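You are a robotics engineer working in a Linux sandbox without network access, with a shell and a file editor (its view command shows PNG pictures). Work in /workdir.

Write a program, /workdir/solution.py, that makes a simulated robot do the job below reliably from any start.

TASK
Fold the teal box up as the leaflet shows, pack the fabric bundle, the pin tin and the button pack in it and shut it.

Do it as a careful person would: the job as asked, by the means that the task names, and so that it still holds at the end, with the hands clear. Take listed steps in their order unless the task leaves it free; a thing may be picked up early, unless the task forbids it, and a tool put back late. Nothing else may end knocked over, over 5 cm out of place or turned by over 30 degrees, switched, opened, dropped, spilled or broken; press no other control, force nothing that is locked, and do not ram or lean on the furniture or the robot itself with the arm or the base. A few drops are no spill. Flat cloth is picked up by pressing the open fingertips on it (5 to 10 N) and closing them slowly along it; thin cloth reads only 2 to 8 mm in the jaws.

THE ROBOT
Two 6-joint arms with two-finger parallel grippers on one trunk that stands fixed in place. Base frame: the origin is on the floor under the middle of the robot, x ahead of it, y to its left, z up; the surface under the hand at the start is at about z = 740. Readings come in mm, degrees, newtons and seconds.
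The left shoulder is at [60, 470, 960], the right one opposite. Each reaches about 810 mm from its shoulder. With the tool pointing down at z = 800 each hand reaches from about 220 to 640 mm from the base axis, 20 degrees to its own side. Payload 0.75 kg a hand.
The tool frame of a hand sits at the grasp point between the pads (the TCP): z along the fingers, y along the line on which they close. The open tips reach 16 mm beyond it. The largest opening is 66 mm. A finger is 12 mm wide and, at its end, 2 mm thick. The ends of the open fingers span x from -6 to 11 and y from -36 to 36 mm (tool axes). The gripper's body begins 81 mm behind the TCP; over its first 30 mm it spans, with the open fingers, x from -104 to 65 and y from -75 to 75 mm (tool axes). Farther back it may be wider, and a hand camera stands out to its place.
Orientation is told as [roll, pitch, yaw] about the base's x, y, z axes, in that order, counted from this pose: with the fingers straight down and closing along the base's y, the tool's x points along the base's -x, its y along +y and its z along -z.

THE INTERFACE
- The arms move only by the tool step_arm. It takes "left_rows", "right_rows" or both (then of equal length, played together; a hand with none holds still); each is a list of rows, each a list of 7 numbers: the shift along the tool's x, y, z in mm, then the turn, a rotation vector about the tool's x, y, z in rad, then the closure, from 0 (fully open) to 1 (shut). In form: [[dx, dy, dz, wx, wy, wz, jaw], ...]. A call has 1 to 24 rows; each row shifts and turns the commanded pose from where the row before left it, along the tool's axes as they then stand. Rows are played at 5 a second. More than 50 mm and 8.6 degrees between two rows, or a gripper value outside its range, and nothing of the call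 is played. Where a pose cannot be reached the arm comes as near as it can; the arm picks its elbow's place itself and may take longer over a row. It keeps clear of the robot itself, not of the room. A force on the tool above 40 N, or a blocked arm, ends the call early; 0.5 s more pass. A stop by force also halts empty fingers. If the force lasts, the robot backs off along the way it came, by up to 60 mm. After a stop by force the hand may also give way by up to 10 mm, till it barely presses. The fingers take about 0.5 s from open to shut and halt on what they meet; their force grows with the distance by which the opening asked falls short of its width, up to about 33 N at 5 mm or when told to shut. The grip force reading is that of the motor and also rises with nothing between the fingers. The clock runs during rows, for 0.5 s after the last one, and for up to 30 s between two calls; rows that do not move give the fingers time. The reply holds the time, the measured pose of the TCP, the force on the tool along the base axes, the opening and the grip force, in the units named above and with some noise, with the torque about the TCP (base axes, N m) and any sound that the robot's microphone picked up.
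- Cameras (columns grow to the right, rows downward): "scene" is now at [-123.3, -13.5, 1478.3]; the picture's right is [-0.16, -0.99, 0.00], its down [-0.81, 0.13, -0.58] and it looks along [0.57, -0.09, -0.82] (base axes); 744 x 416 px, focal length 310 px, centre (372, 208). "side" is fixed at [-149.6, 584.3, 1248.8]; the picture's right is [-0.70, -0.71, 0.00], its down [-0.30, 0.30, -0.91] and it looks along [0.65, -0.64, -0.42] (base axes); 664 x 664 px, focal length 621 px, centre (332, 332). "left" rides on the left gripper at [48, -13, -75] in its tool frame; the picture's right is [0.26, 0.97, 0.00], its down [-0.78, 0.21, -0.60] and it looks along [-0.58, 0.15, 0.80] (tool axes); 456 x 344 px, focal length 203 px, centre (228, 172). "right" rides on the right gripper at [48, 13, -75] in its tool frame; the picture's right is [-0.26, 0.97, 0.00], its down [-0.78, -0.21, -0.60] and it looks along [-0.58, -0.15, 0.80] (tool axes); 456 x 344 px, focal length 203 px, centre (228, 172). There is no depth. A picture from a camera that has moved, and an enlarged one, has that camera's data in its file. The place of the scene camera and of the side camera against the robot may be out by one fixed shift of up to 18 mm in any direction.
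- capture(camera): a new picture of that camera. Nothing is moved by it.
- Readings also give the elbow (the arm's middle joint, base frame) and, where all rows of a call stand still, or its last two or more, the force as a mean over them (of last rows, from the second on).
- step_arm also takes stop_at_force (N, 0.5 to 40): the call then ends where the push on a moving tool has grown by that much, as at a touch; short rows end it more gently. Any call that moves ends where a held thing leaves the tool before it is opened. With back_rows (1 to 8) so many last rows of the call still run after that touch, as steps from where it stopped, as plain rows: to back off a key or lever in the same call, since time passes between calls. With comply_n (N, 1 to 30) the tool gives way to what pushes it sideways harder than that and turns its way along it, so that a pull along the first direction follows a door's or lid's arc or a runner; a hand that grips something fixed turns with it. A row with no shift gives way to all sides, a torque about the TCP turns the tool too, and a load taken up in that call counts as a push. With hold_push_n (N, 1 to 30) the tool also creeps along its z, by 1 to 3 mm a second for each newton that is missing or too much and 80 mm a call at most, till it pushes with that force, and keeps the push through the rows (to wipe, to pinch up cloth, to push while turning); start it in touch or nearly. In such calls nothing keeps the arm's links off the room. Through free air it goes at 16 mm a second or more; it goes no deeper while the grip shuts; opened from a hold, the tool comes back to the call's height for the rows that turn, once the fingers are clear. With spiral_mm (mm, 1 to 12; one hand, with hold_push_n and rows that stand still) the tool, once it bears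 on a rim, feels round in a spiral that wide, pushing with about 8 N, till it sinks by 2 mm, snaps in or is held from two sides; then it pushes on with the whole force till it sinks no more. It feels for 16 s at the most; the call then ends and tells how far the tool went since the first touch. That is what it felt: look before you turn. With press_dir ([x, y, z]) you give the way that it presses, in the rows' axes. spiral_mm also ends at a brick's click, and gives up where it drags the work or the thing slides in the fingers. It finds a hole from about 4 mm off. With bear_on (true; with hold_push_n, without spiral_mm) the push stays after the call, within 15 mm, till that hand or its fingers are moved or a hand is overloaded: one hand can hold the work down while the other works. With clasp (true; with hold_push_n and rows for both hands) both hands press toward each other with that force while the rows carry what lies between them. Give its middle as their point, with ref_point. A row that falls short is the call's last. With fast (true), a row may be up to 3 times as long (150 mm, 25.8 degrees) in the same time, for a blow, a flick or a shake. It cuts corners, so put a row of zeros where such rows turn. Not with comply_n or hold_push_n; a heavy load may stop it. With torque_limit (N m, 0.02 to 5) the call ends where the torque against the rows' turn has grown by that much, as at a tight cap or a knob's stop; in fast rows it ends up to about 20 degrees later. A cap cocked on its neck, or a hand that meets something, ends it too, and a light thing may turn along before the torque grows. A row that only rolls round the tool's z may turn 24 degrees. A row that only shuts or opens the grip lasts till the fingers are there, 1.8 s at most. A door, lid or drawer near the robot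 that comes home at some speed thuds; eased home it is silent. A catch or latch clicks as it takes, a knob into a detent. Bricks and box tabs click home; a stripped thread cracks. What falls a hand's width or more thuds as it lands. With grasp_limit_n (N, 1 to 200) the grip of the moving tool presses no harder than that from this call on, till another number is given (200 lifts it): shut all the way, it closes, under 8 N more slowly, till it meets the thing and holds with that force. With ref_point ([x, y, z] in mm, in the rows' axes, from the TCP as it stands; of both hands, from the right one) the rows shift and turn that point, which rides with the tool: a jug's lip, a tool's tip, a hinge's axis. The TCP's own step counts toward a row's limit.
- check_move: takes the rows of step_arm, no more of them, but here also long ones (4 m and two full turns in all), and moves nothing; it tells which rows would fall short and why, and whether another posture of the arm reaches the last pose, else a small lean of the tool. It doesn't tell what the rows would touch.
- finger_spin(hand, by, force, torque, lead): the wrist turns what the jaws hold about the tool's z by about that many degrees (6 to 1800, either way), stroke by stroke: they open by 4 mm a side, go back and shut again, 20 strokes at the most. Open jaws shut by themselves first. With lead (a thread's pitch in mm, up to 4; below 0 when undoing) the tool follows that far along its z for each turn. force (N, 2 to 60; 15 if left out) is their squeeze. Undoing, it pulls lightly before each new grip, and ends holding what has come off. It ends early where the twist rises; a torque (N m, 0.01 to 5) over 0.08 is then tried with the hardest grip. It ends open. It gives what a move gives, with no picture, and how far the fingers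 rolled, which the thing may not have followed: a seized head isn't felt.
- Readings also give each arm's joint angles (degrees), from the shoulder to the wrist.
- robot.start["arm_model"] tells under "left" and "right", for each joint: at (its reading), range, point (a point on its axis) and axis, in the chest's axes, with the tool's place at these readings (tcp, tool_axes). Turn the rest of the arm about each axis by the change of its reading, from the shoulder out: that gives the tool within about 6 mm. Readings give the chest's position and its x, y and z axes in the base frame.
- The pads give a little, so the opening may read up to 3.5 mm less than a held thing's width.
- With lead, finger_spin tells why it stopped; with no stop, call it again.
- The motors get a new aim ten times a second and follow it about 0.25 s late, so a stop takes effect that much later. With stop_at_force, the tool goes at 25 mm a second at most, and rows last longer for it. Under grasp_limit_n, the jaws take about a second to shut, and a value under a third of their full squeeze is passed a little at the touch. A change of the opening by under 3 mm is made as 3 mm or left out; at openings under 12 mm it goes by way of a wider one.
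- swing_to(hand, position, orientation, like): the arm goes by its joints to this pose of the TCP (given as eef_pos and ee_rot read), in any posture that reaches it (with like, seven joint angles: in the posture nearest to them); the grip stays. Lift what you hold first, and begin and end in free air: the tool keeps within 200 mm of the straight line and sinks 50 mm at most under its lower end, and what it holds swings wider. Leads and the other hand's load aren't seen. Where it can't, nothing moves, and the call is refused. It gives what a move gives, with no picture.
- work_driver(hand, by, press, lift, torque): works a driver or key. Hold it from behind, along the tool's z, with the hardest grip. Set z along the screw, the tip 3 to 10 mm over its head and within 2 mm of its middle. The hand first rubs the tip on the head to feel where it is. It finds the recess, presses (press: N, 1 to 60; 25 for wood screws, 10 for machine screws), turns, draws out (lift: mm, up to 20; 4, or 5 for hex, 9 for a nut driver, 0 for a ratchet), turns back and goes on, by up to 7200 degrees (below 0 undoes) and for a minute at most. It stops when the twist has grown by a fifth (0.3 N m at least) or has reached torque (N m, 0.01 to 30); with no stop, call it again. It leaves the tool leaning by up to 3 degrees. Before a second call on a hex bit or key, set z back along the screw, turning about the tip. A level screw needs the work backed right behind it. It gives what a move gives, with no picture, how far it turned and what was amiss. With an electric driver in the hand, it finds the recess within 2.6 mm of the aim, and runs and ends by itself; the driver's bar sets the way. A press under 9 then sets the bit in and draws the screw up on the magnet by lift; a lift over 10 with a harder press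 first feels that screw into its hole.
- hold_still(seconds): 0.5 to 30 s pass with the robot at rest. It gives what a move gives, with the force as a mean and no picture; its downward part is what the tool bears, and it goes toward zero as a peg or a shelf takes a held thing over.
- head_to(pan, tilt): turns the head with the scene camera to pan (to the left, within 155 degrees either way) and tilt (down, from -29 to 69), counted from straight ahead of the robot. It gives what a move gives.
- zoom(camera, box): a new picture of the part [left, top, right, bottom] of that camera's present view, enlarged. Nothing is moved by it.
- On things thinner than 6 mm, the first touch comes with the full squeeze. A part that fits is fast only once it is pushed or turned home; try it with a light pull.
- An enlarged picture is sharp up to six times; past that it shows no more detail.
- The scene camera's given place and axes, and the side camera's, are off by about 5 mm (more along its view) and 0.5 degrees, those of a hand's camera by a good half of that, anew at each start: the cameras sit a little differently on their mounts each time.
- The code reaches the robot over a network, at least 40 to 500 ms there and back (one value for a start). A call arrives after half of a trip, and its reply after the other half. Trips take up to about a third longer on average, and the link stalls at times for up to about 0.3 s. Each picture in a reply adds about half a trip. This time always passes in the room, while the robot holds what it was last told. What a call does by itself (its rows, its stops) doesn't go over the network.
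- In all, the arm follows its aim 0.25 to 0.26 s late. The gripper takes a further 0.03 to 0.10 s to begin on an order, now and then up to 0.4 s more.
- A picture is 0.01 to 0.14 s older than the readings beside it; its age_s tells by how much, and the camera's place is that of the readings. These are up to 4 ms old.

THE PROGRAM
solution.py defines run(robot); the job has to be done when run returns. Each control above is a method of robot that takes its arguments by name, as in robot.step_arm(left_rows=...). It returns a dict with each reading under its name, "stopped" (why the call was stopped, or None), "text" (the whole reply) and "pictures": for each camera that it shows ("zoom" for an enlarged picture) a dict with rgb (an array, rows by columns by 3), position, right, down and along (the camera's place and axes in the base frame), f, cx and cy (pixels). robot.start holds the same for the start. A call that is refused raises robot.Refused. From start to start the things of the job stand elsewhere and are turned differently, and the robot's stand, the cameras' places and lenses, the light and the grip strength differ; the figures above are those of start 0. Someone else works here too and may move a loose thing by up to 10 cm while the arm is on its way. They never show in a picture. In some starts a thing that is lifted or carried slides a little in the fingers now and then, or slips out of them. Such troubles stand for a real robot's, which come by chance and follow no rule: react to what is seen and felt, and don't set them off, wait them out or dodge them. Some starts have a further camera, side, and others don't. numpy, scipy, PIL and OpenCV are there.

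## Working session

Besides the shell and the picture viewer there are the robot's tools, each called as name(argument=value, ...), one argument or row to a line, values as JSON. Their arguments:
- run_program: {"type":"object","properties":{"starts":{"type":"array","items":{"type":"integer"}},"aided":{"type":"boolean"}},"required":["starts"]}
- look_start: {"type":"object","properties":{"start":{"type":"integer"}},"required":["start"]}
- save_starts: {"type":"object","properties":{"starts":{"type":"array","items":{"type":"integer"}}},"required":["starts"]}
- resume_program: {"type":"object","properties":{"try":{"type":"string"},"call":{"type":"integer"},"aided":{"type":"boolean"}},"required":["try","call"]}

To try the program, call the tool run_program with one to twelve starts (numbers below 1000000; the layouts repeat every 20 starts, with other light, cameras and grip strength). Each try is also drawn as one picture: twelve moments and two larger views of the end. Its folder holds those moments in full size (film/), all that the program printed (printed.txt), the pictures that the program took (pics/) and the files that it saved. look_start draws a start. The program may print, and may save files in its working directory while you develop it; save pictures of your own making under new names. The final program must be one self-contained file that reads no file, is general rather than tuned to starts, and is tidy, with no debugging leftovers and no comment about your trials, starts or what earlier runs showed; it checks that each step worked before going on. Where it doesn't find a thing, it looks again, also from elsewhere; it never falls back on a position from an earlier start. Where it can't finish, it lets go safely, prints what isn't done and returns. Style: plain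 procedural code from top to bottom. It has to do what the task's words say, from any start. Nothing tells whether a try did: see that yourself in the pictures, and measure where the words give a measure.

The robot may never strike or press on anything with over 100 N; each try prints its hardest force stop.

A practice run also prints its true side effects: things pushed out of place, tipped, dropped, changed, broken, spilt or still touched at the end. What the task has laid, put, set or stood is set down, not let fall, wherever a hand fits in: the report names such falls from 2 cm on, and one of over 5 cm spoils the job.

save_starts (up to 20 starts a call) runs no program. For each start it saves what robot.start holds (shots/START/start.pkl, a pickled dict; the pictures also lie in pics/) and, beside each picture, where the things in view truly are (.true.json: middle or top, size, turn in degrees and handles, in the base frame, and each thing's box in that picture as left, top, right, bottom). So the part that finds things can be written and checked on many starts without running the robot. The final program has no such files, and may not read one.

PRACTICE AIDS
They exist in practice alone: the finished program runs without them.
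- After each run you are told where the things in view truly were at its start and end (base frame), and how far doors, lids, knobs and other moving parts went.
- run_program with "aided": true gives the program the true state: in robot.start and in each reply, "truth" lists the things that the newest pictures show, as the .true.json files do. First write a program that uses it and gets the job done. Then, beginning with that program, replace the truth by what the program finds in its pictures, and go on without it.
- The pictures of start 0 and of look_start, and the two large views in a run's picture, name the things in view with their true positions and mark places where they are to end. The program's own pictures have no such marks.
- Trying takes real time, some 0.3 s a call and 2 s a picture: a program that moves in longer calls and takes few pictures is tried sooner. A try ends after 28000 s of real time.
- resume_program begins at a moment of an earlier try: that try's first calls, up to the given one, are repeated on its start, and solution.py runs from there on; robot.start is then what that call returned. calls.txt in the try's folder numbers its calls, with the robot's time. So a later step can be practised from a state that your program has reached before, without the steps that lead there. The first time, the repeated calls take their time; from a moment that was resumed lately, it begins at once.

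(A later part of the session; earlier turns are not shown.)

```bash
cd /workdir && cat dev/look.py dev/track.py
```

```text
# ---------------------------------------------------------------- the blank and the cameras

CARD = 3.0
HALF_OUTLINE = [(0, -193), (27, -193), (29.3, -196.3), (60.3, -196.3), (63, -193), (75.7, -193), (78.6, -138.7), (83, -138.7),
                (83, -86.6), (85, -86.6), (85, -143), (120.3, -143), (130.3, -123), (130.3, -84), (132.5, -84), (132.5, 83.7),
                (130.3, 83.7), (130.3, 121.4), (120.3, 141.7), (85, 141.7), (85, 84), (81.5, 84), (81.5, 137.8), (77.2, 137.8),
                (77.2, 143.6), (84, 145.2), (91.8, 149), (103.3, 161.3), (111.8, 175), (120, 191.6), (120, 277.4), (78, 293.8),
                (77.5, 301.5), (72.3, 301.5), (60.7, 343.8), (0, 343.8)]
SLOT = [(26.4, -82.4), (63.1, -82.4), (63.1, -77.8), (26.4, -77.8)]
MAP_CORNER = np.array([-240.0, -300.0])
MAP_SCALE = 3


def outline_map():
    """Signed distance to the flat blank's outline, on a grid in the blank's own frame."""
    inside = np.zeros((750 * MAP_SCALE, 480 * MAP_SCALE), np.uint8)
    for shape, value in ((HALF_OUTLINE, 1), (SLOT, 0)):
        for side in (1, -1):
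            corners = (np.array(shape) * [side, 1] - MAP_CORNER) * MAP_SCALE
            cv2.fillPoly(inside, [np.round(corners * 16).astype(np.int32)], value, shift=4)
    return (cv2.distanceTransform(1 - inside, cv2.DIST_L2, 5) - cv2.distanceTransform(inside, cv2.DIST_L2, 5)) / MAP_SCALE


def off_outline(xy):
    grid = (xy - MAP_CORNER) * MAP_SCALE
    return ndimage.map_coordinates(state["outline"], [grid[..., 1], grid[..., 0]], order=1, mode="nearest")


def camera_pose(name, picture, q=None):
    """Place and axes (right, down, along) of a picture's camera, corrected by the calibration."""
    at = np.array(picture["position"], float)
    A = Rotation.from_matrix(np.array([picture["right"], picture["down"], picture["along"]], float).T).as_matrix()
    if name == "scene":
        return at + state["scene"][:3], A @ turn(state["scene"][3:])
    q = state[name]["q"] if q is None else q
    _, _, told, T = chain(name, q)
    p, R = tip_pose(name, q)
    mount = state[name]["mount"]
    return p + R @ (T.T @ (at - told) + mount[:3] - TIP), R @ turn(mount[3:]) @ T.T @ A


def take(name, around=None, radius=None):
    """A picture with its calibrated camera; enlarged to the ball of `radius` about `around` if given."""
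    if around is None:
        picture = robot.capture(camera=name)["pictures"][name]
        state[name + " view"] = dict(picture, q=state[name]["q"] if name in HANDS else None)
    else:
        whole = dict(state[name + " view"])
        whole["at"], whole["axes"] = camera_pose(name, whole, whole.get("q"))
        if name in HANDS:
            (p0, R0), (p1, R1) = tip_pose(name, whole["q"]), tip(name)
            whole["at"], whole["axes"] = p1 + R1 @ R0.T @ (whole["at"] - p0), R1 @ R0.T @ whole["axes"]
        height, width = whole["rgb"].shape[:2]
        half = min(max(radius * whole["f"] / np.linalg.norm(around - whole["at"]), height / 12), height / 2)
        half = np.array([half * width / height, half])
        middle = np.clip(project(whole, around), half, [width, height] - half)
        picture = robot.zoom(camera=name, box=[int(x) for x in np.r_[middle - half, middle + half]])["pictures"]["zoom"]
    picture = dict(picture, name=name)
    picture["at"], picture["axes"] = camera_pose(name, picture)
    return picture


def project(picture, points):
    local = (np.asarray(points, float) - picture["at"]) @ picture["axes"]
    return local[..., :2] / local[..., 2:] * picture["f"] + [picture["cx"], picture["cy"]]


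def sight_lines(picture, pixels):
    flat = (np.asarray(pixels, float) - [picture["cx"], picture["cy"]]) / picture["f"]
    return np.concatenate([flat, np.ones_like(flat[..., :1])], -1)


def on_level(picture, pixels, z):
    lines = sight_lines(picture, pixels) @ picture["axes"].T
    return picture["at"] + lines * (z - picture["at"][2]) / np.minimum(lines[..., 2:], -1e-3)


def teal_mask(picture):
    rgb = cv2.GaussianBlur(picture["rgb"].astype(np.float32), (0, 0), 0.7)
    r, g, b = np.moveaxis(rgb, 2, 0)
    return (((g + b) / 2 - r) / (rgb.mean(2) + 20) > 0.25) & (g > 0.85 * b) & (b > 0.7 * g), rgb


def blank_edge(picture):
    """Sub-pixel points where the large teal patches border on something light."""
    mask, rgb = teal_mask(picture)
    count, labels, stats, _ = cv2.connectedComponentsWithStats(mask.astype(np.uint8))
    if count < 2:
        return np.zeros((0, 2)), mask
    mask = np.isin(labels, 1 + np.flatnonzero(stats[1:, 4] > 0.15 * stats[1:, 4].max()))
    contours, _ = cv2.findContours(mask.astype(np.uint8), cv2.RETR_LIST, cv2.CHAIN_APPROX_NONE)
    points = np.concatenate(contours)[:, 0]
    points = points[(points > 5).all(1) & (points < np.array(mask.shape[::-1]) - 6).all(1)]
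    dy, dx = np.gradient(cv2.GaussianBlur(mask.astype(np.float32), (0, 0), 1.5))
    outward = -np.c_[dx[points[:, 1], points[:, 0]], dy[points[:, 1], points[:, 0]]]
    outward /= np.linalg.norm(outward, axis=1, keepdims=True) + 1e-9
    steps = np.arange(-4, 4.1, 0.5)
    across = points[:, None] + outward[:, None] * steps[:, None]
    r, g, b = (ndimage.map_coordinates(rgb[..., k], [across[..., 1], across[..., 0]], order=1) for k in range(3))
    teal = (g + b) / 2 - r
    clear = (r[:, -1] > 0.9 * g[:, 0]) & (teal[:, 0] - teal[:, -1] > 12)
    share = np.clip((teal - teal[:, -1:]) / np.maximum(teal[:, :1] - teal[:, -1:], 1), 0, 1)
    return (points + outward * (steps[0] + 0.5 * (share.sum(1) - 0.5))[:, None])[clear] + 0.5, mask


def slope(function, x, step):
    return np.array([(function(x + d) - function(x - d)) / (2 * step) for d in np.eye(len(x)) * step]).T


def robust_fit(function, x, scales):
    for scale in scales:
        fit = least_squares(function, x, lambda x: slope(function, x, 0.3), loss="cauchy", f_scale=scale, max_nfev=30)
        x = fit.x
    return fit


def find_blank(picture):
    """Middle of the floor panel and turn (x, y, angle) of the flat blank, or None."""
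    pixels, mask = blank_edge(picture)
    if len(pixels) < 150:
        return None
    edge = on_level(picture, pixels[::max(1, len(pixels) // 400)], TABLE + CARD)[:, :2]
    middle = np.median(on_level(picture, np.argwhere(mask)[::20, ::-1], TABLE + CARD)[:, :2], 0)

    def misses(x):
        return off_outline((edge - x[:2]) @ rz(x[2] / 200)[:2, :2])

    guesses = [np.r_[middle + [dx, dy] - rz(a)[:2, 1] * 70, a * 200]
               for a in np.radians(np.arange(0, 360, 6)) for dx in range(-60, 61, 20) for dy in range(-60, 61, 20)]
    guesses.sort(key=lambda x: np.minimum(np.abs(misses(x)), 15).mean())
    fit = min((robust_fit(misses, x, (8, 2)) for x in guesses[:5]), key=lambda fit: fit.cost)
    return fit.x / [1, 1, 200] if np.mean(np.abs(fit.fun) < 8) > 0.7 else None


def blank_frame(place):
    return np.array([place[0], place[1], TABLE]), rz(place[2])


def camera_over_blank(picture, place):
    """The camera's pose in the blank's frame, from the outline, with its weights; None if unclear."""
    pixels, _ = blank_edge(picture)
    if len(pixels) < 120:
        return None
    lines = sight_lines(picture, pixels[::max(1, len(pixels) // 500)])
    origin, B = blank_frame(place)
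    at, A = B.T @ (picture["at"] - origin), B.T @ picture["axes"]

    def misses(x):
        rays = lines @ (turn(x[3:] / 200) @ A).T
        depth = (CARD - at[2] - x[2]) / np.minimum(rays[:, 2], -0.05)
        return np.r_[off_outline((at + x[:3] + rays * depth[:, None])[:, :2]) * picture["f"] / depth, 0.03 * x]

    for start in [np.zeros(6)] + list(np.eye(6)[3:] * 20) + list(np.eye(6)[3:] * -20):
        fit = robust_fit(misses, start, (10, 3, 0.7))
        if np.mean(np.abs(fit.fun[:-6]) < 1.2) > 0.78:
            spread = 4 * np.linalg.inv(fit.jac.T @ fit.jac) + 0.09 * np.eye(6)
            return at + fit.x[:3], turn(fit.x[3:] / 200) @ A, np.linalg.cholesky(np.linalg.inv(spread)).T
    return None


def set_calibration(x):
    """Unpacks the calibration numbers, each in units of its expected size."""
    state["scene"] = x[:6] * np.r_[[12] * 3, [0.009] * 3]
    for hand, y in zip(HANDS, x[6:36].reshape(2, 15)):
        offset = y[:6] * np.radians([1, 0.4, 0.4, 4, 4, 5])
        ahead = np.radians([0, 10, 110, 0, 60, 0])
        shift = chain(hand, ahead)[2] - chain(hand, ahead + offset)[2] + 2.5 * y[6:9]
        state[hand].update(offset=offset, shift=shift, mount=y[9:] * np.r_[[3] * 3, [0.005] * 3])


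def fit_calibration(views, places):
    """Joint offsets, camera mounts and the blank's places that agree best with all views."""
    def misses(x):
        set_calibration(x[:36])
        out = [x[:36]]
        for name, picture, q, index, (at, A, weights) in views:
            origin, B = blank_frame(x[36:].reshape(-1, 3)[index] / [1, 1, 200])
            p, R = camera_pose(name, picture, q)
            out.append(weights @ np.r_[B.T @ (p - origin) - at, 200 * turn_of(B.T @ R @ A.T)])
        return np.concatenate(out)

    x = np.r_[state["calibration"], (np.array(places) * [1, 1, 200]).ravel()]
    fit = least_squares(misses, x, loss="soft_l1", f_scale=3, max_nfev=12)
    state["calibration"] = fit.x[:36]
    set_calibration(fit.x[:36])
    return list(fit.x[36:].reshape(-1, 3) / [1, 1, 200]), np.sqrt(np.mean(fit.fun[36:] ** 2))


def rest_station(hand):
    """A pose beside the box from which the hand's camera sees it."""
    side = 1 if hand == "left" else -1
    return np.array([370.0, 400.0 if side > 0 else -470.0, 960.0]), rz(np.radians(-80 * side)) @ DOWN, OPENING


def look_for_blank():
    for _ in range(3):
        place = find_blank(take("scene"))
        if place is not None:
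            origin, B = blank_frame(place)
            picture = take("scene", origin + B @ [0, 70, 0], 210)
            seen = camera_over_blank(picture, place)
            if seen:
                return place, picture, seen
        move(**{hand: (rest_station(hand)[0] + [-40, 100 if hand == "left" else -100, 0], DOWN, OPENING) for hand in HANDS}, swing=True)
    raise Trouble("the flat box isn't to be seen")


def survey_stations(hand, place):
    """Poses of varied lean and roll from which the hand's camera sees much of the blank's outline."""
    origin, B = blank_frame(place)
    side = 1 if hand == "left" else -1
    stations = []
    for out, across, roll, height, shift in ((10, 0, 0, 230, 0), (25, 25, -50, 150, -50), (15, 0, -115, 130, 40), (25, -25, -50, 110, 70),
                                             (10, -30, 0, 90, 0), (-5, 0, 50, 120, 60), (15, 0, 115, 110, -30), (30, 22, 50, 130, 0)):
        target = origin + B @ [0, shift - 30 * side, 0]
        heading = np.arctan2(*(target - SHOULDER[hand])[1::-1])
        R = rz(heading) @ ry(np.radians(-out)) @ rx(np.radians(across)) @ DOWN @ rz(np.radians(roll) * side)
        view = R @ [-0.45, 0, 0.89]
        p = target + view * height / view[2]
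        p[0] = max(p[0], 300)
        back = unit((SHOULDER[hand] - p) * [1, 1, 0])
        while np.linalg.norm(p - (HAND + TIP[2]) * R[:, 2] - SHOULDER[hand]) > 565:
            p = p + 10 * back
        if posture(hand, p, R) is not None:
            stations.append((p, R, OPENING))
    return stations


SPOT = np.array([405.0, -25.0, np.radians(195)])


def off_spot(place):
    return max(np.linalg.norm((place - SPOT)[:2]), 200 * abs(wrap(place[2] - SPOT[2])))


def drag_blank(place):
    """Presses on the blank with both hands and slides it toward the spot where it is folded."""
    origin, B = blank_frame(place)
    flat = max(state["fold"].values(), default=0) < 30
    spots = [np.array([x, y, CARD]) for y in (-140, -100, -60, -20) for x in (0, -40, 40) if flat or (x, y) == (0, -20)]
    spots = [s for s in spots if (origin + B @ s)[0] > 300 and np.linalg.norm((origin + B @ s - SHOULDER["left"])[:2]) < 705]
    points = {"left": spots[0], "right": [-20, 220, CARD]} if spots else {"right": [0, 70, CARD]}
    step = np.r_[(SPOT - place)[:2], wrap(SPOT[2] - place[2]) if spots else 0]

    def at(hand, share):
        origin, B = blank_frame(place + share * step)
        return origin + B @ points[hand]

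    def tool(hand, share):
        p = at(hand, share)
        lean = next((a for a in range(10, 36, 5) if wrist_reach(hand, p, leaning(hand, p, a)) < 560), 35)
        return leaning(hand, p, lean)

    move(**{hand: (at(hand, 0) + [0, 0, 60 if flat else 100], tool(hand, 0), 8) for hand in points}, swing=True, within=4)
    move(**{hand: (at(hand, 0) - [0, 0, 9], tool(hand, 0), 8) for hand in points}, speed=10)
    high = {hand: [0, 0, tip(hand)[0][2] - TABLE - CARD] for hand in points}
    push = np.array([0, 0, -4.0])
    move(**{hand: [(at(hand, s) + high[hand], tool(hand, s), 8, push) for s in np.linspace(0, 1, 4)] for hand in points}, speed=10)
    for _ in range(2):
        move(**{hand: (*goal(hand)[:3], goal(hand)[3] + np.clip(felt_force(hand), -2, 2) * [1, 1, 0, 0, 0, 0]) for hand in points})
    move(**{hand: [(tip(hand)[0] + [0, 0, z], tool(hand, 1), 8) for z in (10, 90)] for hand in points}, speed=20)
    move(**{hand: rest_station(hand) for hand in HANDS}, speed=45, swing=True)


def bring_to_spot(within):
    for _ in range(4):
        place, picture, seen = look_for_blank()
        if off_spot(place) < within:
            return place, picture, seen
        drag_blank(place)
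    raise Trouble("the flat box can't be slid to where both hands reach it")


def calibrate():
    """Finds the blank and, with it as the target, the true geometry of both arms and the cameras."""
    state["outline"] = outline_map()
    state["calibration"] = np.zeros(36)
    set_calibration(state["calibration"])
    move(**{hand: rest_station(hand) for hand in HANDS}, within=5, swing=True)
    note(robot.head_to(pan=0, tilt=54))
    place, picture, seen = bring_to_spot(25)
    places, views = [place], [("scene", picture, None, 0, seen)]
    for hand in HANDS:
        for _ in range(3):
            found = []
            for station in survey_stations(hand, places[-1]):
                move(**{hand: station}, speed=45, within=50, swing=True)
                picture = take(hand)
                seen = camera_over_blank(picture, places[-1])
                if seen:
                    found.append((hand, picture, state[hand]["q"], len(places) - 1, seen))
                    if len(found) in (1, 3):
                        places, _ = fit_calibration(views + found, places)
            move(**{hand: rest_station(hand)}, speed=45, swing=True)
            place, picture, seen = look_for_blank()
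            if np.linalg.norm((place - places[-1])[:2]) < 4 and abs(wrap(place[2] - places[-1][2])) < 0.02 and len(found) >= 5:
                views += found
                break
            places.append(place)
            views.append(("scene", picture, None, len(places) - 1, seen))
        else:
            raise Trouble(f"the {hand} arm can't be calibrated")
        places, miss = fit_calibration(views, places)
    state["box"] = blank_frame(bring_to_spot(10)[0])
    return miss, len(views)

# ---------------------------------------------------------------- the box as it is being folded

def mirrored(half):
    return half + [(-x, y) for x, y in reversed(half)]


# name: (panel it hangs on, a point of its crease, the way from the crease into the panel, outline), all on the flat blank
PANELS = {
    "floor": (None, None, None, mirrored([(81.5, -86.6), (81.5, 86.5)])),
    "front": ("floor", (0, -86.6), (0, -1), mirrored([(83, -137.8), (83, -86.6)])),
    "top": ("front", (0, -137.8), (0, -1), mirrored([(78.6, -144.4), (78.6, -137.8)])),
    "inner": ("top", (0, -144.4), (0, -1), mirrored([(75.7, -193), (78.3, -144.4)])),
    "back": ("floor", (0, 86.5), (0, 1), mirrored([(81.5, 86.5), (81.5, 137.4)])),
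    "lid": ("back", (0, 137.4), (0, 1), mirrored([(77.2, 137.4), (77.2, 300.8)])),
    "flap": ("lid", (0, 300.8), (0, 1), mirrored([(72.3, 300.8), (60.7, 343.8)])),
}
for sign, where in ((1, "near"), (-1, "far")):
    for name, parent, crease, way, corners in (
            ("side", "floor", (81.5, 0), (1, 0), [(81.5, -84), (132.5, -84), (132.5, 84), (81.5, 84)]),
            ("front ear", where + " side", (0, -83.2), (0, -1), [(85, -84), (85, -143), (120.3, -143), (130.3, -123), (130.3, -84)]),
            ("back ear", where + " side", (0, 83.2), (0, 1), [(85, 84), (130.3, 84), (130.3, 121.4), (120.3, 141.7), (85, 141.7)]),
            ("wing", "lid", (77.2, 0), (1, 0), [(77.2, 143.6), (91.8, 149), (111.8, 175), (120, 191.6), (120, 277.4), (77.2, 293.8)])):
        PANELS[f"{where} {name}"] = (parent, (sign * crease[0], crease[1]), (sign * way[0], way[1]), [(sign * x, y) for x, y in corners])


def panel_frame(name, angles):
    """Turn and shift that carry points of the flat blank to where the panel is, in the box's frame."""
    parent, crease, way, _ = PANELS[name]
    if parent is None:
        return np.eye(3), np.zeros(3)
    R, shift = panel_frame(parent, angles)
    crease = np.r_[crease, CARD / 2]
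    fold = turn(np.radians(angles.get(name, 0.0)) * np.array([way[1], -way[0], 0]))
    return R @ fold, shift + R @ (crease - fold @ crease)


def on_panel(name, angles, point):
    R, shift = panel_frame(name, angles)
    return np.asarray(point, float) @ R.T + shift


def cut_edges():
    """Points along the card's cut edges, each with its outward direction and the number of its panel."""
    points = []
    for number, (_, _, _, corners) in enumerate(PANELS.values()):
        corners = np.array(corners, float)
        for a, b in zip(corners, np.roll(corners, 1, 0)):
            outward = unit([b[1] - a[1], a[0] - b[0]])
            outward *= np.sign(outward @ (a - corners.mean(0)))
            count = max(1, round(np.linalg.norm(b - a) / EDGE_STEP))
            for s in (np.arange(count) + 0.5) / count:
                p = a + s * (b - a)
                if not any(inside_panel(other, p + 4 * outward) for other in PANELS if joined(other, list(PANELS)[number])):
                    points.append([*p, CARD / 2, *outward, 0, number])
    points = np.array(points)
    return points[:, :3], points[:, 3:6], points[:, 6].astype(int)


def joined(a, b):
    return PANELS[a][0] == b or PANELS[b][0] == a


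def inside_panel(name, point):
    return cv2.pointPolygonTest(np.float32(PANELS[name][3]), (float(point[0]), float(point[1])), False) >= 0


def panel_map():
    """The number of the panel at each square millimetre of the flat blank; -1 beside it."""
    numbers = np.full((750, 480), -1, np.int16)
    for number, (_, _, _, corners) in enumerate(PANELS.values()):
        cv2.fillPoly(numbers, [np.round(corners - MAP_CORNER).astype(np.int32)], number)
    return numbers


CREASES = [name for name in PANELS if name != "floor"]
MOST_FOLDED = {"top": 100, "inner": 115}
CHAINS = [{"front": range(0, 95, 9), "top": range(0, 101, 20), "inner": range(0, 111, 22)}, {"back": range(0, 95, 6), "lid": range(0, 95, 6)}]
EDGE_STEP = 5.0
EDGES = cut_edges()
PANEL_MAP = panel_map()
SLABS = [np.array([(x, y, z) for x, y in corners for z in (CARD / 2, CARD)]) for _, _, _, corners in PANELS.values()]


def balanced(picture):
    """The picture's colours as shares of the table's colour."""
    rgb = cv2.GaussianBlur(picture["rgb"].astype(np.float32), (0, 0), 0.6)
    light = rgb.min(2) > np.percentile(rgb.min(2), 70)
    return rgb / np.median(rgb[light], 0)


def box_evidence(picture):
    """Per pixel: how much it looks like a face of the card (or, below zero, like none), and like a cut edge."""
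    rgb = balanced(picture)
    r, g, b = np.moveaxis(rgb, 2, 0)
    grey = rgb.mean(2)
    tint = (np.minimum(g, b) - r) / (grey + 0.08)
    face = np.clip((tint - 0.3) / 0.2, -1, 1)
    robot_part = cv2.morphologyEx(np.uint8((grey < 0.4) & (np.abs(tint) < 0.2)), cv2.MORPH_OPEN, np.ones((7, 7), np.uint8))
    walled_in = ndimage.binary_fill_holes(ndimage.binary_closing(face > 0, iterations=3)) & (face < 0)
    patches = cv2.morphologyEx(np.uint8(walled_in), cv2.MORPH_OPEN, np.ones((7, 7), np.uint8))
    known = cv2.dilate(robot_part | patches, np.ones((5, 5), np.uint8)) == 0
    warm = (r - g) / (grey + 0.08)
    edge = np.clip(cv2.morphologyEx(warm, cv2.MORPH_TOPHAT, np.ones((9, 9), np.uint8)) / 0.3 - 0.4, -0.4, 1)
    return np.float32(face * known), np.float32(cv2.GaussianBlur(edge * known, (0, 0), 0.8))


def box_match(picture, evidence, place, angles):
    """How well the box, so placed and folded, explains the picture; in pixels."""
    origin, B = blank_frame(place)
    frames = [panel_frame(name, angles) for name in PANELS]
    turns = np.array([B @ R for R, _ in frames])
    shifts = np.array([origin + B @ shift for _, shift in frames])
    cover = np.zeros(evidence[0].shape, np.uint8)
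    for slab, R, shift in zip(SLABS, turns, shifts):
        hull = cv2.convexHull(np.float32(project(picture, slab @ R.T + shift) - 0.5))
        cv2.fillConvexPoly(cover, np.int32(hull * 16), 1, shift=4)
    points, outward, owner = EDGES
    points = np.einsum("nij,nj->ni", turns[owner], points) + shifts[owner]
    sight = picture["at"] - points
    distance = np.linalg.norm(sight, axis=1)
    facing = np.maximum((np.einsum("nij,nj->ni", turns[owner], outward) * sight).sum(1), 0) / distance
    flat, toward = (points - shifts[:, None]) @ turns, sight @ turns
    share = (CARD / 2 - flat[..., 2]) / np.where(np.abs(toward[..., 2]) < 1e-6, 1e-6, toward[..., 2])
    hit = np.clip(flat[..., :2] + share[..., None] * toward[..., :2] - MAP_CORNER, 0, [479, 749]).astype(int)
    hidden = ((share * distance > 2) & (PANEL_MAP[hit[..., 1], hit[..., 0]] == np.arange(len(PANELS))[:, None])).any(0)
    area = ~hidden * facing * CARD * EDGE_STEP * (picture["f"] / distance) ** 2
    pixels = project(picture, points)[:, ::-1].T - 0.5
    face, edge = (ndimage.map_coordinates(e, pixels, order=1) for e in evidence)
    return cv2.mean(evidence[0], cover)[0] * cv2.countNonZero(cover) + area @ (3 * edge - face), cover


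def fit_box(pictures, place, angles, free):
    """The place and the `free` angles that explain the pictures best. The first picture alone fixes the place."""
    evidence = [box_evidence(picture) for picture in pictures]
    count = 3 + len(free)
    start = np.r_[place[:2], np.degrees(place[2]), [angles.get(name, 0.0) for name in free], np.zeros(2 * len(pictures) - 2)]
    known = {}

    def unpack(x):
        return np.r_[x[:2], np.radians(x[2])], {**angles, **dict(zip(free, np.clip(x[3:count], -5, [MOST_FOLDED.get(name, 150) for name in free])))}

    def match(k, x):
        slip = np.r_[0, 0, x[count:]][2 * k:2 * k + 2]
        key = (k, *x[:count], *slip)
        if key not in known:
            picture = dict(pictures[k], at=pictures[k]["at"] + pictures[k]["axes"][:, :2] @ slip)
            known[key] = box_match(picture, evidence[k], *unpack(x))[0] - 3 * slip @ slip
        return known[key]

    def score(x):
        return sum(match(k, x) for k in range(len(pictures))) - 1.5 * np.abs(x - start)[3:count].sum()

    single = list(np.diag(np.r_[1, 1, 0.4, [1.2] * len(free), np.ones(len(start) - count)]))
    ways = single + [single[2] + single[0] * k for k in (-0.8, 0.8)]
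    ways += [single[3 + i] - k * single[3 + j] for i, a in enumerate(free) for j, b in enumerate(free) if PANELS[b][0] == a for k in (1, 1.4)]
    x, best = start, score(start)
    for step in (8, 4, "chains", "sweep", 4, 2, "sweep", 2, 1, 0.5):
        if step in ("chains", "sweep"):
            for grid in CHAINS if step == "chains" else [{name: range(-4, 125, 4)} for name in free]:
                if set(grid) <= set(free):
                    trials = np.tile(x, (1 + np.prod([len(values) for values in grid.values()]), 1))
                    trials[1:, [3 + free.index(name) for name in grid]] = list(itertools.product(*grid.values()))
                    x = max(trials, key=score)
                    best = score(x)
            continue
        for _ in range(8):
            before = best
            for way in ways:
                for sign in (1, -1):
                    while (trial := score(x + sign * step * way)) > best:
                        x, best = x + sign * step * way, trial
            if best == before:
                break
    place, angles = unpack(x)
    place = fit_box(pictures[:1], place, angles, ())[0] if len(pictures) > 1 else place
    return place, angles, agreement(pictures[0], evidence[0], place, angles)


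def agreement(picture, evidence, place, angles):
    """The overlap of the box, so placed and folded, with the card in the picture; from 0 to 1."""
    cover = box_match(picture, evidence, place, angles)[1] > 0
    patches, _ = ndimage.label(evidence[0] > 0)
    card = np.isin(patches, patches[cover & (patches > 0)]) & (ndimage.distance_transform_edt(~cover) < 12)
    return np.sum(cover & card) / max(1, np.sum((cover & (evidence[0] != 0)) | card))


def box_place():
    origin, B = state["box"]
    return np.array([origin[0], origin[1], np.arctan2(B[1, 0], B[0, 0])])


def at_rest(hand):
    return np.linalg.norm(goal(hand)[0] - rest_station(hand)[0]) < 25


def locate(*free, expect={}, expect_place=None):
    """Measures where the box stands and how far the named creases are folded; looks further if it isn't as expected."""
    place = box_place() if expect_place is None else expect_place
    angles = {**state["fold"], **expect}
    middle = blank_frame(place)[0] + blank_frame(place)[1] @ [0, 70, 50]
    for attempt in range(4):
        pictures = [take(name, middle, 330 if attempt else 220) for name in ["scene"] + [hand for hand in HANDS if at_rest(hand)]]
        guess = place
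        if attempt > 1:
            around = [place + [dx, dy, a] for dx in (-70, 0, 70) for dy in (-70, 0, 70) for a in (0, -0.4, 0.4)]
            fits = [fit_box(pictures[:1], start, angles, ()) for start in around]
            guess = max(fits, key=lambda fit: fit[2] - 0.2 * abs(wrap(fit[0][2] - place[2])))[0]
        found_place, found, share = fit_box(pictures, guess, angles, state["loose"] if attempt else free)
        seen(pictures, found_place, found, state["loose"] if attempt else free, share)
        if share > 0.86:
            state.update(box=blank_frame(found_place), fold=found)
            return
    raise Trouble("the box doesn't look as it should")
```

```bash
cd /workdir && sed -n 1,330p dev/fold.py
```

```text
# ---------------------------------------------------------------- hands on the box

SIDES = {1: "near", -1: "far"}
ENDS = {-1: "front", 1: "back"}
SIDE_HINGE = 81.5
WALL = 51.0
FRONT_HINGE = -86.6
FRONT_LENGTH = 106.4
SANDWICH = -83.3
LID_HINGE = 137.4
LID_LENGTH = 163.4
WING_HINGE = 77.2
EAR_IN = 74
LATCHED = {"front": 90, "top": 81, "inner": 99, "near side": 89, "far side": 89, "near front ear": 90, "far front ear": 90}
LID_SPOT = np.array([400.0, 15.0, np.radians(182)])


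def on_box(*p):
    return state["box"][0] + state["box"][1] @ np.array(p, float)


def along_box(*v):
    return state["box"][1] @ np.array(v, float)


def folded(name):
    return state["fold"].get(name, 0.0)


def tool_on_box(lean_x, lean_y, across):
    """Tool axes whose top leans toward the box's +x and +y by these angles; the fingers close along `across`."""
    return axes(along_box(-np.tan(np.radians(lean_x)), -np.tan(np.radians(lean_y)), -1), along_box(*across))


def finger_at(point, R, gap, outward, depth=0):
    """The station that has the inner face of the finger on the `outward` side at `point`, `depth` above its end."""
    side = np.sign(R[:, 1] @ outward)
    return point - side * R[:, 1] * (gap / 2 + 0.07 * depth) + depth * R[:, 2], R, gap


def lifted(station, by):
    return station[0] + [0, 0, by], *station[1:3]


def pushing(station, *force):
    return *station[:3], along_box(*force)


def aloft(hand, station, height, least=0):
    """A station `height` over the table above the given one, drawn in where the arm would be stretched out."""
    p, R, gap = lifted(station, max(least, TABLE + height - station[0][2]))
    return p + unit((SHOULDER[hand] - p) * [1, 1, 0]) * max(0, wrist_reach(hand, p, R) - 580), R, gap


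def come_over(above=8, within=1.5, height=115, **stations):
    """Brings hands by a high way to `above` over their stations."""
    move(**{hand: aloft(hand, s, height, above) for hand, s in stations.items()}, swing=True, speed=45)
    move(**{hand: lifted(s, above) for hand, s in stations.items()}, within=within)


def park(*hands, height=120):
    """Takes the load off the hands, lifts them straight up and takes them out of the scene camera's way."""
    here = {hand: (*tip(hand), state[hand]["gap"]) for hand in hands}
    move(**{hand: [s, aloft(hand, s, height, 10)] for hand, s in here.items()}, speed=25)
    move(**{hand: rest_station(hand) for hand in hands}, swing=True, speed=45)


def pin_station(hand, x, y, lean_x, lean_y, gap=6):
    return on_box(x, y, CARD + 1.5), tool_on_box(lean_x, lean_y, (1 if hand == "left" else -1, 0, 0)), gap


def hold_down(hand, station, force=18, sideways=0):
    move(**{hand: [station, pushing(station, sideways, 0, -force)]}, speed=8)


def wait(seconds):
    note(robot.hold_still(seconds=seconds))


def let_go(hand, gap=36):
    p, R = tip(hand)
    move(**{hand: [(p, R, state[hand]["gap"])] + [(p, R, gap)] * 2}, grasp_limit_n=200)


def withdraw():
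    """Loosens both grips, draws the fingers back along themselves and takes the hands away."""
    state["carrying"] = False
    for _ in range(4):
        try:
            for hand in HANDS:
                if not at_rest(hand):
                    let_go(hand, min(OPENING, state["reply"][hand + "_width"] + 14))
            for hand in HANDS:
                if not at_rest(hand):
                    p, R = tip(hand)
                    move(**{hand: (p - 55 * R[:, 2], R, state[hand]["gap"])}, speed=12)
                    park(hand, height=150)
            return
        except Trouble:
            continue


def repeat_until(done, step, what, tries=3):
    """Does a step until it has worked; after a mishap it takes the hands away and looks at the whole box anew."""
    for _ in range(tries):
        if done():
            return
        try:
            step()
        except Trouble as trouble:
            debug(f"MISHAP {trouble}"[:90])
            withdraw()
            locate(*state["loose"])
    if not done():
        raise Trouble(what)


# ---------------------------------------------------------------- sides and ears

def side_of(side):
    return SIDES[side] + " side"


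def tip_up(side):
    """Pins the opposite side panel and tips the blank up by this side's edge, so that the pinned crease takes a set."""
    keep_at_spot(14)
    hand, other, y, lean, grip, top = ("right", "left", 0, 0, 5, 38) if side > 0 else ("left", "right", -20, -27, 3, 46)
    R = tool_on_box(side * 9, lean, (-1, 0, 0))
    low = 0.4 - 5 * sind(lean)
    raised = WALL * sind(max(folded(side_of(side)), 0))
    depth = np.clip(raised - low, 0, 12)
    span = np.array([2 * SIDE_HINGE + np.sqrt(WALL ** 2 - raised ** 2), max(raised, low)])

    def edge(angle, inward=0, up=0, out=0):
        x, z = rz(np.radians(angle))[:2, :2] @ (span + [out, 0])
        station = finger_at(on_box(side * (x - SIDE_HINGE), y, z), R, 50, along_box(side, 0, 0), depth)
        return pushing(station, -side * (inward * cosd(angle) + up * sind(angle)), 0, up * cosd(angle) - inward * sind(angle))

    pin = pin_station(other, -side * 90, y, *((-8, -28) if side > 0 else (16, 8)))
    come_over(within=1, **{hand: edge(0, out=10), other: pin})
    hold_down(other, pin, 20)
    down = -3.0 * (depth < 12)
    move(**{hand: edge(0, 0, down, 10)}, speed=4)
    move(**{hand: [edge(0, grip / 2, down), edge(0, grip, down / 2)], other: pushing(pin, side * grip * 0.7, 0, -20)}, speed=3)
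    move(**{hand: [edge(3, grip, 0.5)] + [edge(a, grip, 1.5) for a in np.linspace(12, top, 4)]}, speed=9)
    debug("tipped")
    wait(2)
    move(**{hand: [edge(top - 15, grip / 2), edge(top / 3, 1), edge(2, 1), edge(2, out=14)], other: pushing(pin, 0, 0, -20)}, speed=10)
    park(*HANDS)
    locate("near side", "far side")


def fold_side(side):
    """Gets a finger under the raised edge of a side and folds it well past upright, for it springs back."""
    keep_at_spot(20)
    hand, other, y, lean = ("right", "left", 10, 15) if side > 0 else ("left", "right", -20, -28)
    R = tool_on_box(side * 10, lean, (-1, 0, 0))
    name, start = side_of(side), folded(side_of(side))
    first = np.clip(WALL * sind(start) - 0.4 - 5 * sind(abs(lean)), 0, 14)

    def against(angle, force=1.0, out=0):
        depth = np.interp(angle, [35, 60, 70, 90], [first, 14, 14, 0])
        point = on_box(*on_panel(name, {name: angle}, (side * np.interp(angle, [70, 90], [132.5, 116.5]), y, 0)))
        station = finger_at(point + along_box(side * out, 0, 0), R, 30 + 2 * out, along_box(side, 0, 0), depth)
        return pushing(station, -side * force * sind(max(angle, 60)), 0, force * cosd(max(angle, 60)))

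    pin = pin_station(other, -35, -30, 0, -30) if side > 0 else pin_station(other, 50, -5, 15, 22)
    come_over(within=1, **{hand: against(start, 0, 10), other: pin})
    hold_down(other, pin, 16, side)
    move(**{hand: [pushing(against(start, 0, 10), 0, 0, -1), pushing(against(start), -side * 2, 0, -1)]}, speed=4)
    move(**{hand: [against(a, 2 if a < 50 else 1) for a in np.linspace(start + 10, 150, 9)]}, speed=6)
    debug("side")
    wait(7)
    move(**{hand: [against(110, 0), against(85, 0), lifted(against(80, 0), 30)]}, speed=15)
    park(*HANDS)
    locate("near side", "far side", expect={name: 80})


def raise_sides():
    repeat_until(lambda: folded("far side") > 5, lambda: tip_up(1), "the far side can't be lifted", 5)
    repeat_until(lambda: folded("near side") > 5, lambda: tip_up(-1), "the near side can't be lifted", 4)
    for side in (-1, 1):
        repeat_until(lambda: folded(side_of(side)) > 70, lambda: fold_side(side), f"the {side_of(side)} isn't up")


def ear_of(side, end):
    return f"{SIDES[side]} {ENDS[end]} ear"


def ear_station(side, end, angle):
    """The outer finger low against an ear that is folded by `angle`."""
    ear = ear_of(side, end)
    R = tool_on_box(0 if end < 0 else 5, end * 22, (-1, 0, 0))
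    point = on_box(*on_panel(ear, {side_of(side): 86, ear: angle}, (side * 96, end * 125, 0)))
    point = point + along_box(0, end * 5 * min(angle / 20, 1), 0)
    return pushing(finger_at(point, R, 30, along_box(side, 0, 0)), -0.5 * side * cosd(angle), -0.5 * end * sind(angle), 0)


def fold_ears(end):
    """Sweeps those ears of one end that aren't in yet well past square, while the other hand holds the floor."""
    keep_at_spot(30)
    hand, other = ("left", "right") if end < 0 else ("right", "left")
    pin = pin_station(other, 0, 22, 0, 22, 46) if end < 0 else pin_station(other, 0, -30, 0, -25, 46)
    come_over(**{other: pin})
    hold_down(other, pin)
    for side in SIDES:
        if folded(ear_of(side, end)) < EAR_IN:
            wide = finger_at(on_box(side * 114, end * 124, 17), ear_station(side, end, 0)[1], 54, along_box(side, 0, 0))
            come_over(48, 3, 90, **{hand: wide})
            move(**{hand: [wide] + [ear_station(side, end, a) for a in (0, 25, 50, 75, 100, 120, 141)]}, speed=7)
            wait(5)
            move(**{hand: [ear_station(side, end, a)[:3] for a in (105, 70)] + [lifted(ear_station(side, end, 65), 60)]}, speed=15)
    park(*HANDS)
    ears = [ear_of(side, end) for side in SIDES]
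    locate("near side", "far side", *[ear_of(side, end) for side in SIDES for end in ENDS], expect=dict.fromkeys(ears, 82))


def tuck_ears():
    for end in (1, -1, 1):
        repeat_until(lambda: min(folded(ear_of(side, end)) for side in SIDES) >= EAR_IN, lambda: fold_ears(end),
                     f"the {ENDS[end]} ears aren't in")


# ---------------------------------------------------------------- the front wall

def near_wall_station(gap=0, x=SIDE_HINGE):
    return on_box(x, 30, 28), tool_on_box(0, 20, (-1, 0, 0)), gap


def pinch_near_wall():
    """Takes the near side between the right fingers, stands it upright and holds the tray down by it."""
    if not at_rest("right"):
        return
    keep_at_spot(30)
    x = SIDE_HINGE + 26 / np.tan(np.radians(np.clip(folded("near side"), 60, 90)))
    come_over(50, 2, right=near_wall_station(50, x + 3))
    move(right=[near_wall_station(50, x + 3), near_wall_station(24, x)], speed=12, within=1.5)
    move(right=[near_wall_station(0, x)] * 4, grasp_limit_n=20)
    move(right=near_wall_station(), speed=3, within=1)
    if not 0.5 < state["reply"]["right_width"] < 8:
        raise Trouble("the near side isn't between the fingers")


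def raise_front():
    """Lifts the tray's front off the table, gets a finger under the front panels and folds them upright."""
    pinch_near_wall()
    R = tool_on_box(0, -40, (0, -1, 0))
    held = near_wall_station()

    def under(point, depth=0):
        return finger_at(point, R, OPENING, along_box(0, -1, 0), depth)

    def against(angle, force=0.6):
        depth = np.interp(angle, [46, 60], [16, 0])
        length = FRONT_LENGTH - np.interp(angle, [46, 60], [0, 20])
        point = on_box(*on_panel("front", {"front": angle}, (25, FRONT_HINGE - length, 0)))
        return pushing(under(point, depth), 0, force * sind(angle), force * cosd(angle))

    come_over(6, left=under(on_box(25, -206, 7)))
    move(right=(held[0] + [0, 0, 14], turn(along_box(np.radians(-5), 0, 0)) @ held[1], 0), speed=3, within=1.5)
    debug("lifted")
    move(left=[under(on_box(25, -206, 7)), under(on_box(25, -181, 7))], speed=5)
    move(left=against(10, 0), right=[held, pushing(held, 0, 0, -20)], speed=3)
    debug("lowered")
    move(left=[against(a) for a in (20, 33, 46, 60, 75, 89)], speed=7)
    debug("front up")
    wait(4)
    move(left=[against(60, 0), under(on_box(25, -175, 120))], speed=15)
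    park("left", height=150)
    locate("front", "top", "inner", "near side", "far side", expect={"front": 42, "near side": 90})


def roll_over():
    """Folds the wall top over the ears, with both sides held upright, and the inner wall down against the front wall."""
    pinch_near_wall()
    held = tip("right")[0] * [1, 1, 0] + goal("right")[0] * [0, 0, 1], *goal("right")[1:3]
    move(right=pushing(held, 0, 0, -20))

    def finger(x, y, z, gap, force=(0, 0, 0), lean=(-28, -24), roll=0):
        across = (-cosd(roll), -sind(roll), 0)
        return pushing(finger_at(on_box(x, y, z), tool_on_box(*lean, across), gap, -along_box(*across)), *force)

    press = (0, 0, -1.5)
    come_over(0, 2, 130, left=finger(-50, -180, 56, 66))
    move(left=[finger(-50, -140, 58, 66, (0, 0.5, 0)), finger(-50, -110, 71, 66, (0, 0.7, 0)), finger(-48, -93, 71, 66, (0, 1.2, 0))],
         right=pushing(held, -2.5, -2.2, -20), speed=5)
    debug("wall up")
    move(left=[finger(-35, -91, 71, 52, (1, 1.2, 0))] * 2, speed=3)
    debug("side in")
    move(left=[finger(-35, -70, 67, 52, (1, 1, -1)), finger(-35, -60, 58, 52, (1, 0.5, -2))], speed=3)
    debug("top over")
    locate("top", "inner", expect={"front": 91, "top": 35, "near side": 92, "far side": 92, "near front ear": 90, "far front ear": 90})
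    if folded("top") + folded("inner") < 40:
        raise Trouble("the wall top doesn't fold")
    move(left=[finger(-38, -60, 56, 66, press), finger(-38, -60, 54, 66, press, (-24, -22), 10), finger(-44, -60, 54, 66, press, (-18, -18), 45),
               finger(-44, -60, 52, 56, press, (-8, -12), 90)], right=pushing(held, 0, -1, -20), speed=5)
    debug("rolled")
    move(left=[finger(-44, -57, 42, 44, press, (-6, -10), 90), finger(-44, -56, 34, 36, press, (-6, -6), 90),
               finger(-44, -56, 20, 34, press, (-6, -2), 90), finger(-44, -56, 6, 33, (0, 0, -1), (-6, 0), 90)], speed=4)
    debug("floor")
    move(left=[finger(-44, -64, 6, 25, lean=(-6, 0), roll=90), finger(-44, -72, 6, 17, lean=(-6, 0), roll=90)], speed=2)
    squeeze_walls()


def squeeze_walls():
    """Squeezes the inner wall against the front wall, so that its tabs stand over their slots, then holds it lightly."""
    station = (on_box(-44, SANDWICH, 6), tool_on_box(-6, 0, (0, -1, 0)), 0)
    for force in (18, 28, 28):
        move(left=[station] * 6, grasp_limit_n=force)
        debug(f"squeezed {force}")
        if state["reply"]["left_width"] < 11:
            move(left=[pushing(station, 0, 0, -3)] * 2, grasp_limit_n=6)
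            return
    raise Trouble("the inner wall doesn't come upright")


def press_tabs_home():
    let_go("right")
    park("right")
    locate("front", "top", "inner", "near side", "far side", expect={"front": 90, "top": 75, "inner": 103, "near side": 90, "far side": 89})
    top = (on_box(62, SANDWICH + 1, 54), tool_on_box(22, 16, (1, 0, 0)), 2)
    move(right=(on_box(85, 30, 110), *top[1:]), swing=True)
    come_over(12, 1, 95, right=top)
    clicks = state["clicks"]
    for most in (22, 27, 27):
        move(right=[top] + [pushing(top, 0, 0, -force) for force in (8, *np.linspace(12, most, 6), most, most, most, 10, 0)], speed=3)
        debug(f"press {most}")
        if state["clicks"] >= clicks + 2:
            break
```

```bash
cd /workdir && sed -n 331,600p dev/fold.py
```

```text
    park("right", height=100)
    let_go("left", 40)
    park("left")
    locate("front", "top", "inner", "near side", "far side", expect=LATCHED)


def latched():
    """Unless the tabs hold it, the front wall springs back."""
    return folded("front") > 84 and folded("top") + folded("inner") > 140


def close_front():
    repeat_until(lambda: folded("front") > 20, raise_front, "the front wall can't be raised")
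    repeat_until(latched, lambda: (roll_over(), press_tabs_home()), "the front wall isn't latched", 4)
    state["fold"].update(LATCHED)
    state["loose"] = [name for name in CREASES if name not in LATCHED]


# ---------------------------------------------------------------- back wall, wings and flap

def on_lid(x, length, above=0, back=None, lid=None):
    """A point `length` from the lid's crease and `above` its middle plane, on the side that ends up inside."""
    angles = {"back": folded("back") if back is None else back, "lid": folded("lid") if lid is None else lid}
    return on_box(*on_panel("lid", angles, (x, LID_HINGE + length, CARD / 2 + above)))


def tool_on_lid(rise, skew=0, roll=0):
    """Tool axes that point down along a panel rising by `rise` and close across its faces."""
    up, face = along_box(0, cosd(rise), sind(rise)), along_box(0, -sind(rise), cosd(rise))
    return turn(up * np.radians(roll)) @ axes(-cosd(skew) * up - sind(skew) * along_box(1, 0, 0), face)


def locate_lid(*more, expect={}):
    locate("back", "lid", "flap", "near back ear", "far back ear", *more, expect=expect)


def front_wall_station(box, gap=0, tilt=0):
    """The left fingers round the finished front wall of a box, tipped by `tilt` about its front edge."""
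    origin, B = box
    T, edge = rx(np.radians(tilt)), np.array([0, -88.0, 0])
    return origin + B @ (edge + T @ ([0, SANDWICH, 14] - edge)), B @ T @ axes([0, 0, -1], (0, -1, 0)), gap


def pinch_front_wall():
    come_over(60, left=front_wall_station(state["box"], 40))
    move(left=[front_wall_station(state["box"], 40), front_wall_station(state["box"], 22)], speed=12, within=1)
    move(left=[front_wall_station(state["box"])] * 4, grasp_limit_n=20)
    if not 4 < state["reply"]["left_width"] < 18:
        raise Trouble("the front wall isn't between the fingers")
    move(left=front_wall_station(blank_frame(LID_SPOT)), speed=8, swivel=3, within=1.5)
    state["box"] = blank_frame(LID_SPOT)


def lift_lid():
    """Tips the tray so that the lid leaves the table, and sets it down again with a finger under the lid."""
    def hook(y, z):
        return finger_at(on_box(0, y, z), tool_on_box(0, 48, (0, -1, 0)), 60, along_box(0, 1, 0))

    pinch_front_wall()
    move(left=front_wall_station(state["box"], tilt=18), speed=4, swivel=4, within=1.5)
    debug("tilted")
    move(right=hook(385, 70), swing=True)
    move(right=[hook(372, 10), hook(318, 10), hook(315, 50)], speed=10)
    move(left=pushing(front_wall_station(state["box"]), 0, 0, -10), speed=4)
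    debug("down")
    move(right=[hook(300, 90), hook(268, 118), hook(236, 137)], speed=10)
    wait(2)
    debug("hooked")
    move(right=[hook(272, 112), hook(305, 85), hook(330, 45), hook(385, 45)], speed=15)
    let_go("left")
    park(*HANDS)
    locate_lid(expect={"back": 8, "lid": 18})


def pin_tray():
    if not at_rest("left"):
        return
    pin = pin_station("left", 0, 35, 0, -32, OPENING)
    come_over(8, 2, left=pin)
    hold_down("left", pin, 20)


def reach_for_lid(station):
    """Brings the right hand to a station beyond the lid's end by a way that stays behind the lid."""
    move(right=(station[0] + along_box(0, 40, 40), *station[1:3]), swing=True)
    move(right=station, within=3)


def leave_lid():
    p, R = tip("right")
    move(right=(p + along_box(0, 30, 30), R, state["right"]["gap"]))
    move(right=rest_station("right"), swing=True, speed=45)


def raise_back():
    """Pinches the lid and pulls it up taut, which folds the back wall rather than the lid's weaker crease."""
    pin_tray()
    back, lid = folded("back"), folded("lid")

    def grip(back, lid, gap=0, pull=0, length=150):
        station = on_lid(0, length, 0, back, lid), tool_on_lid(max(back + lid, 24), 16), gap
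        return pushing(station, 0, pull * cosd(back + lid), pull * sind(back + lid))

    reach_for_lid(grip(back, lid, 56, length=228))
    move(right=[grip(back, lid, 50), grip(back, lid, 14)], speed=15, within=2)
    move(right=[grip(back, lid)] * 3, grasp_limit_n=200)
    move(right=[grip(b, 12, pull=4) for b in np.linspace(back + 15, 91, 4)], speed=10)
    debug("back up")
    wait(4)
    move(right=[grip(70, 15), grip(48, 18), grip(48, 18, 50), grip(42, 18, 50)], speed=12)
    move(right=grip(42, 18, 56, length=228), speed=20)
    leave_lid()
    locate_lid(expect={"back": 38, "lid": 15})


def wing_of(side):
    return SIDES[side] + " wing"


def roll_wing(side):
    """Pinches a wing and turns it about its crease."""
    pin_tray()
    rise = folded("back") + folded("lid")
    start = folded(wing_of(side))

    def wing(angle, gap=0, length=126, out=32):
        return on_lid(side * (WING_HINGE + out * cosd(angle)), length, out * sind(angle)), tool_on_lid(rise, side * angle / 6, -side * angle), gap

    reach_for_lid(wing(start, 50, 225, 40))
    move(right=[wing(start, 50, 160, 40), wing(start, 30)], speed=25, within=2)
    move(right=[wing(start)] * 4, grasp_limit_n=8)
    move(right=[wing(a) for a in np.linspace(start, 122, 5)], speed=6)
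    wait(2)
    move(right=[wing(100), wing(82), wing(77, 20), wing(72, 20), wing(72, 20, 165), wing(72, 20, 225)], speed=15, grasp_limit_n=200)
    leave_lid()
    locate_lid(wing_of(side), expect={wing_of(side): 66})


def sweep_wing(side):
    """With one finger behind the lid, wipes the half-folded wing down onto it with the other."""
    pin_tray()
    R = tool_on_lid(folded("back") + folded("lid"))

    def jaws(x, gap, behind, length=118):
        return on_lid(side * x, length, gap / 2 - CARD / 2 - behind), R, gap

    reach_for_lid(jaws(132, 46, 17, 215))
    move(right=jaws(125, 46, 17), speed=20, within=2)
    move(right=[pushing(s, -1.5 * side, 0, 0) for s in (jaws(100, 46, 17), jaws(75, 44, 14), jaws(48, 36, 2))] + [jaws(44, 22, 0)] * 2, speed=6)
    debug("swept")
    wait(4)
    move(right=[jaws(50, 40, 0), jaws(55, 62, 6), jaws(55, 62, 6, 228)], speed=20)
    leave_lid()
    locate_lid(wing_of(side), expect={wing_of(side): 87})


def fold_flap():
    pin_tray()
    rise, start = folded("back") + folded("lid"), folded("flap")

    def flap(angle, gap=0, out=26):
        return on_lid(0, LID_LENGTH + out * cosd(angle), out * sind(angle)), tool_on_lid(rise + angle, 15 + 25 * (angle / 120) ** 2), gap

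    reach_for_lid(flap(start, 50, 70))
    move(right=flap(start, 30), speed=20, within=2)
    move(right=[flap(start)] * 4, grasp_limit_n=8)
    move(right=[flap(a) for a in np.linspace(start, 120, 5)], speed=6)
    debug("flap")
    wait(4)
    move(right=[flap(95), flap(78), flap(73, 20), flap(68, 24), flap(68, 24, 70)], speed=15, grasp_limit_n=200)
    move(right=lifted(goal("right"), 40))
    leave_lid()
    locate_lid(expect={"flap": 67})


def prepare_lid():
    repeat_until(lambda: folded("back") + folded("lid") > 17, lift_lid, "the lid can't be lifted off the table")
    repeat_until(lambda: folded("back") > 22, raise_back, "the back wall can't be raised")
    for side in SIDES:
        repeat_until(lambda: folded(wing_of(side)) > 50, lambda: roll_wing(side), f"the {wing_of(side)} can't be folded")
        repeat_until(lambda: folded(wing_of(side)) > 80, lambda: sweep_wing(side), f"the {wing_of(side)} doesn't stay folded")
    repeat_until(lambda: folded("flap") > 55, fold_flap, "the flap doesn't stay folded")
    park("left")
    locate_lid()


# ---------------------------------------------------------------- shutting

def cradle(ajar, force, back_off=0):
    """The lower right finger behind the upright back wall, the upper one on the lid, which is `ajar` degrees open."""
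    rise = np.degrees(np.arccos((1.5 - 1.5 * sind(ajar) + 16.4 * cosd(ajar)) / 64)) - ajar
    return behind(on_box(0, 89 + back_off, 36), rise, 64, -1, force)


def behind(point, rise, gap, finger, force=0):
    return pushing(finger_at(point, tool_on_box(0, 90 - rise, (0, -1, 0)), gap, along_box(0, 0, finger)), 0, -force, 0)


def cradle_lid():
    """Pushes the back wall upright and the lid over the tray, while the left fingers keep the tray from sliding."""
    back, lid = folded("back"), folded("lid")
    R = tool_on_box(0, -45, (0, -1, 0))
    come_over(0, 3, 95, left=(on_box(0, -105, 44), R, 0))
    move(left=(on_box(0, -90.5, 44), R, 0), speed=10, within=1)
    first = behind(on_lid(0, 75, -14), 18, 14, 1) if lid < 30 else cradle(55, 0, 75)
    move(right=(first[0] + along_box(0, 130, 60), *first[1:3]), swing=True)
    move(right=[(first[0] + along_box(0, 70, 0), *first[1:3]), first], within=3)
    steps = zip(np.linspace(back, 90, 4)[1:3], (66, 58), (20, 22), (44, 64))
    if lid < 30:
        move(right=[behind(on_lid(0, length, -2.5, b, lid + 2), rise, gap, 1, 0.4) for b, length, rise, gap in steps], speed=7)
    move(right=[cradle(ajar, 0.8) for ajar in np.linspace(60 if lid < 30 else 50, 28, 4)], speed=6, swivel=3)
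    debug("cradled")
    move(right=cradle(28, 0.3), left=[(on_box(0, -120, 70), R, 0), (on_box(0, -135, 130), R, 0)])


def shut_lid():
    """One left finger pushes the flap in; the other leads the lid down, and goes on alone once the flap is behind the wall."""
    def on_flap(ajar, angle, lean, force=0, out=0):
        point = on_panel("flap", {"back": 90, "lid": 90 - ajar, "flap": angle}, (0, LID_HINGE + LID_LENGTH + 22, -out))
        return pushing(finger_at(on_box(*point), tool_on_box(0, -lean, (0, -1, 0)), 38, along_box(0, -1, 0)), 0, force * cosd(20), -force * sind(20))

    cradle_lid()
    flap = folded("flap")
    move(left=on_flap(31, flap, 30, out=14), within=1.5)
    move(right=[cradle(28, 0.3), cradle(28, 1.5), cradle(28, 2), cradle(28, 2)],
         left=[on_flap(31, flap, 30), on_flap(31, flap + 7, 30, 1.5), on_flap(30, 90, 25, 2), on_flap(28, 102, 14, 2)], speed=4, swivel=3)
    debug("flap in")
    move(left=[on_flap(22, 102, 15, 2), on_flap(16, 100, 21, 2), on_flap(11, 98, 26, 2)], speed=4, swivel=3)
    debug("lowered")
    move(right=cradle(28, 0.8), left=[on_shut_lid(10, 12, 40), on_shut_lid(10, 12, 60), pushing(on_shut_lid(0, 12, 60), 0, 0, -4)], speed=4, swivel=4)
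    debug("pressed")
    move(right=cradle(28, 0, 50))
    park(*HANDS)
    locate("back", "lid", expect={"back": 88, "lid": 92, "flap": 88})


def on_shut_lid(ajar, lean, gap):
    return finger_at(on_lid(0, 130, -CARD / 2, 90, 90 - ajar), tool_on_box(0, -lean, (0, -1, 0)), gap, along_box(0, 1, 0))


def press_lid():
    come_over(0, 2, 120, left=on_shut_lid(25, 20, 0))
    move(left=[on_shut_lid(10, 20, 0), pushing(on_shut_lid(0, 20, 0), 0, 0, -6)], speed=5)
    debug("pressed")
    park("left")
    locate("back", "lid", expect={"back": 88, "lid": 92})


def close_box():
    repeat_until(lambda: folded("back") > 80 and folded("lid") > 70, shut_lid, "the lid doesn't go in")
    repeat_until(lambda: folded("back") + folded("lid") > 177, press_lid, "the lid isn't quite shut")


def keep_at_spot(within):
    """Slides the box back to where both hands reach it, if it has strayed."""
    for _ in range(3):
        if off_spot(box_place()) < within:
            return
        drag_blank(box_place())
        locate(expect_place=SPOT)
    raise Trouble("the box can't be slid to where both hands reach it")
```

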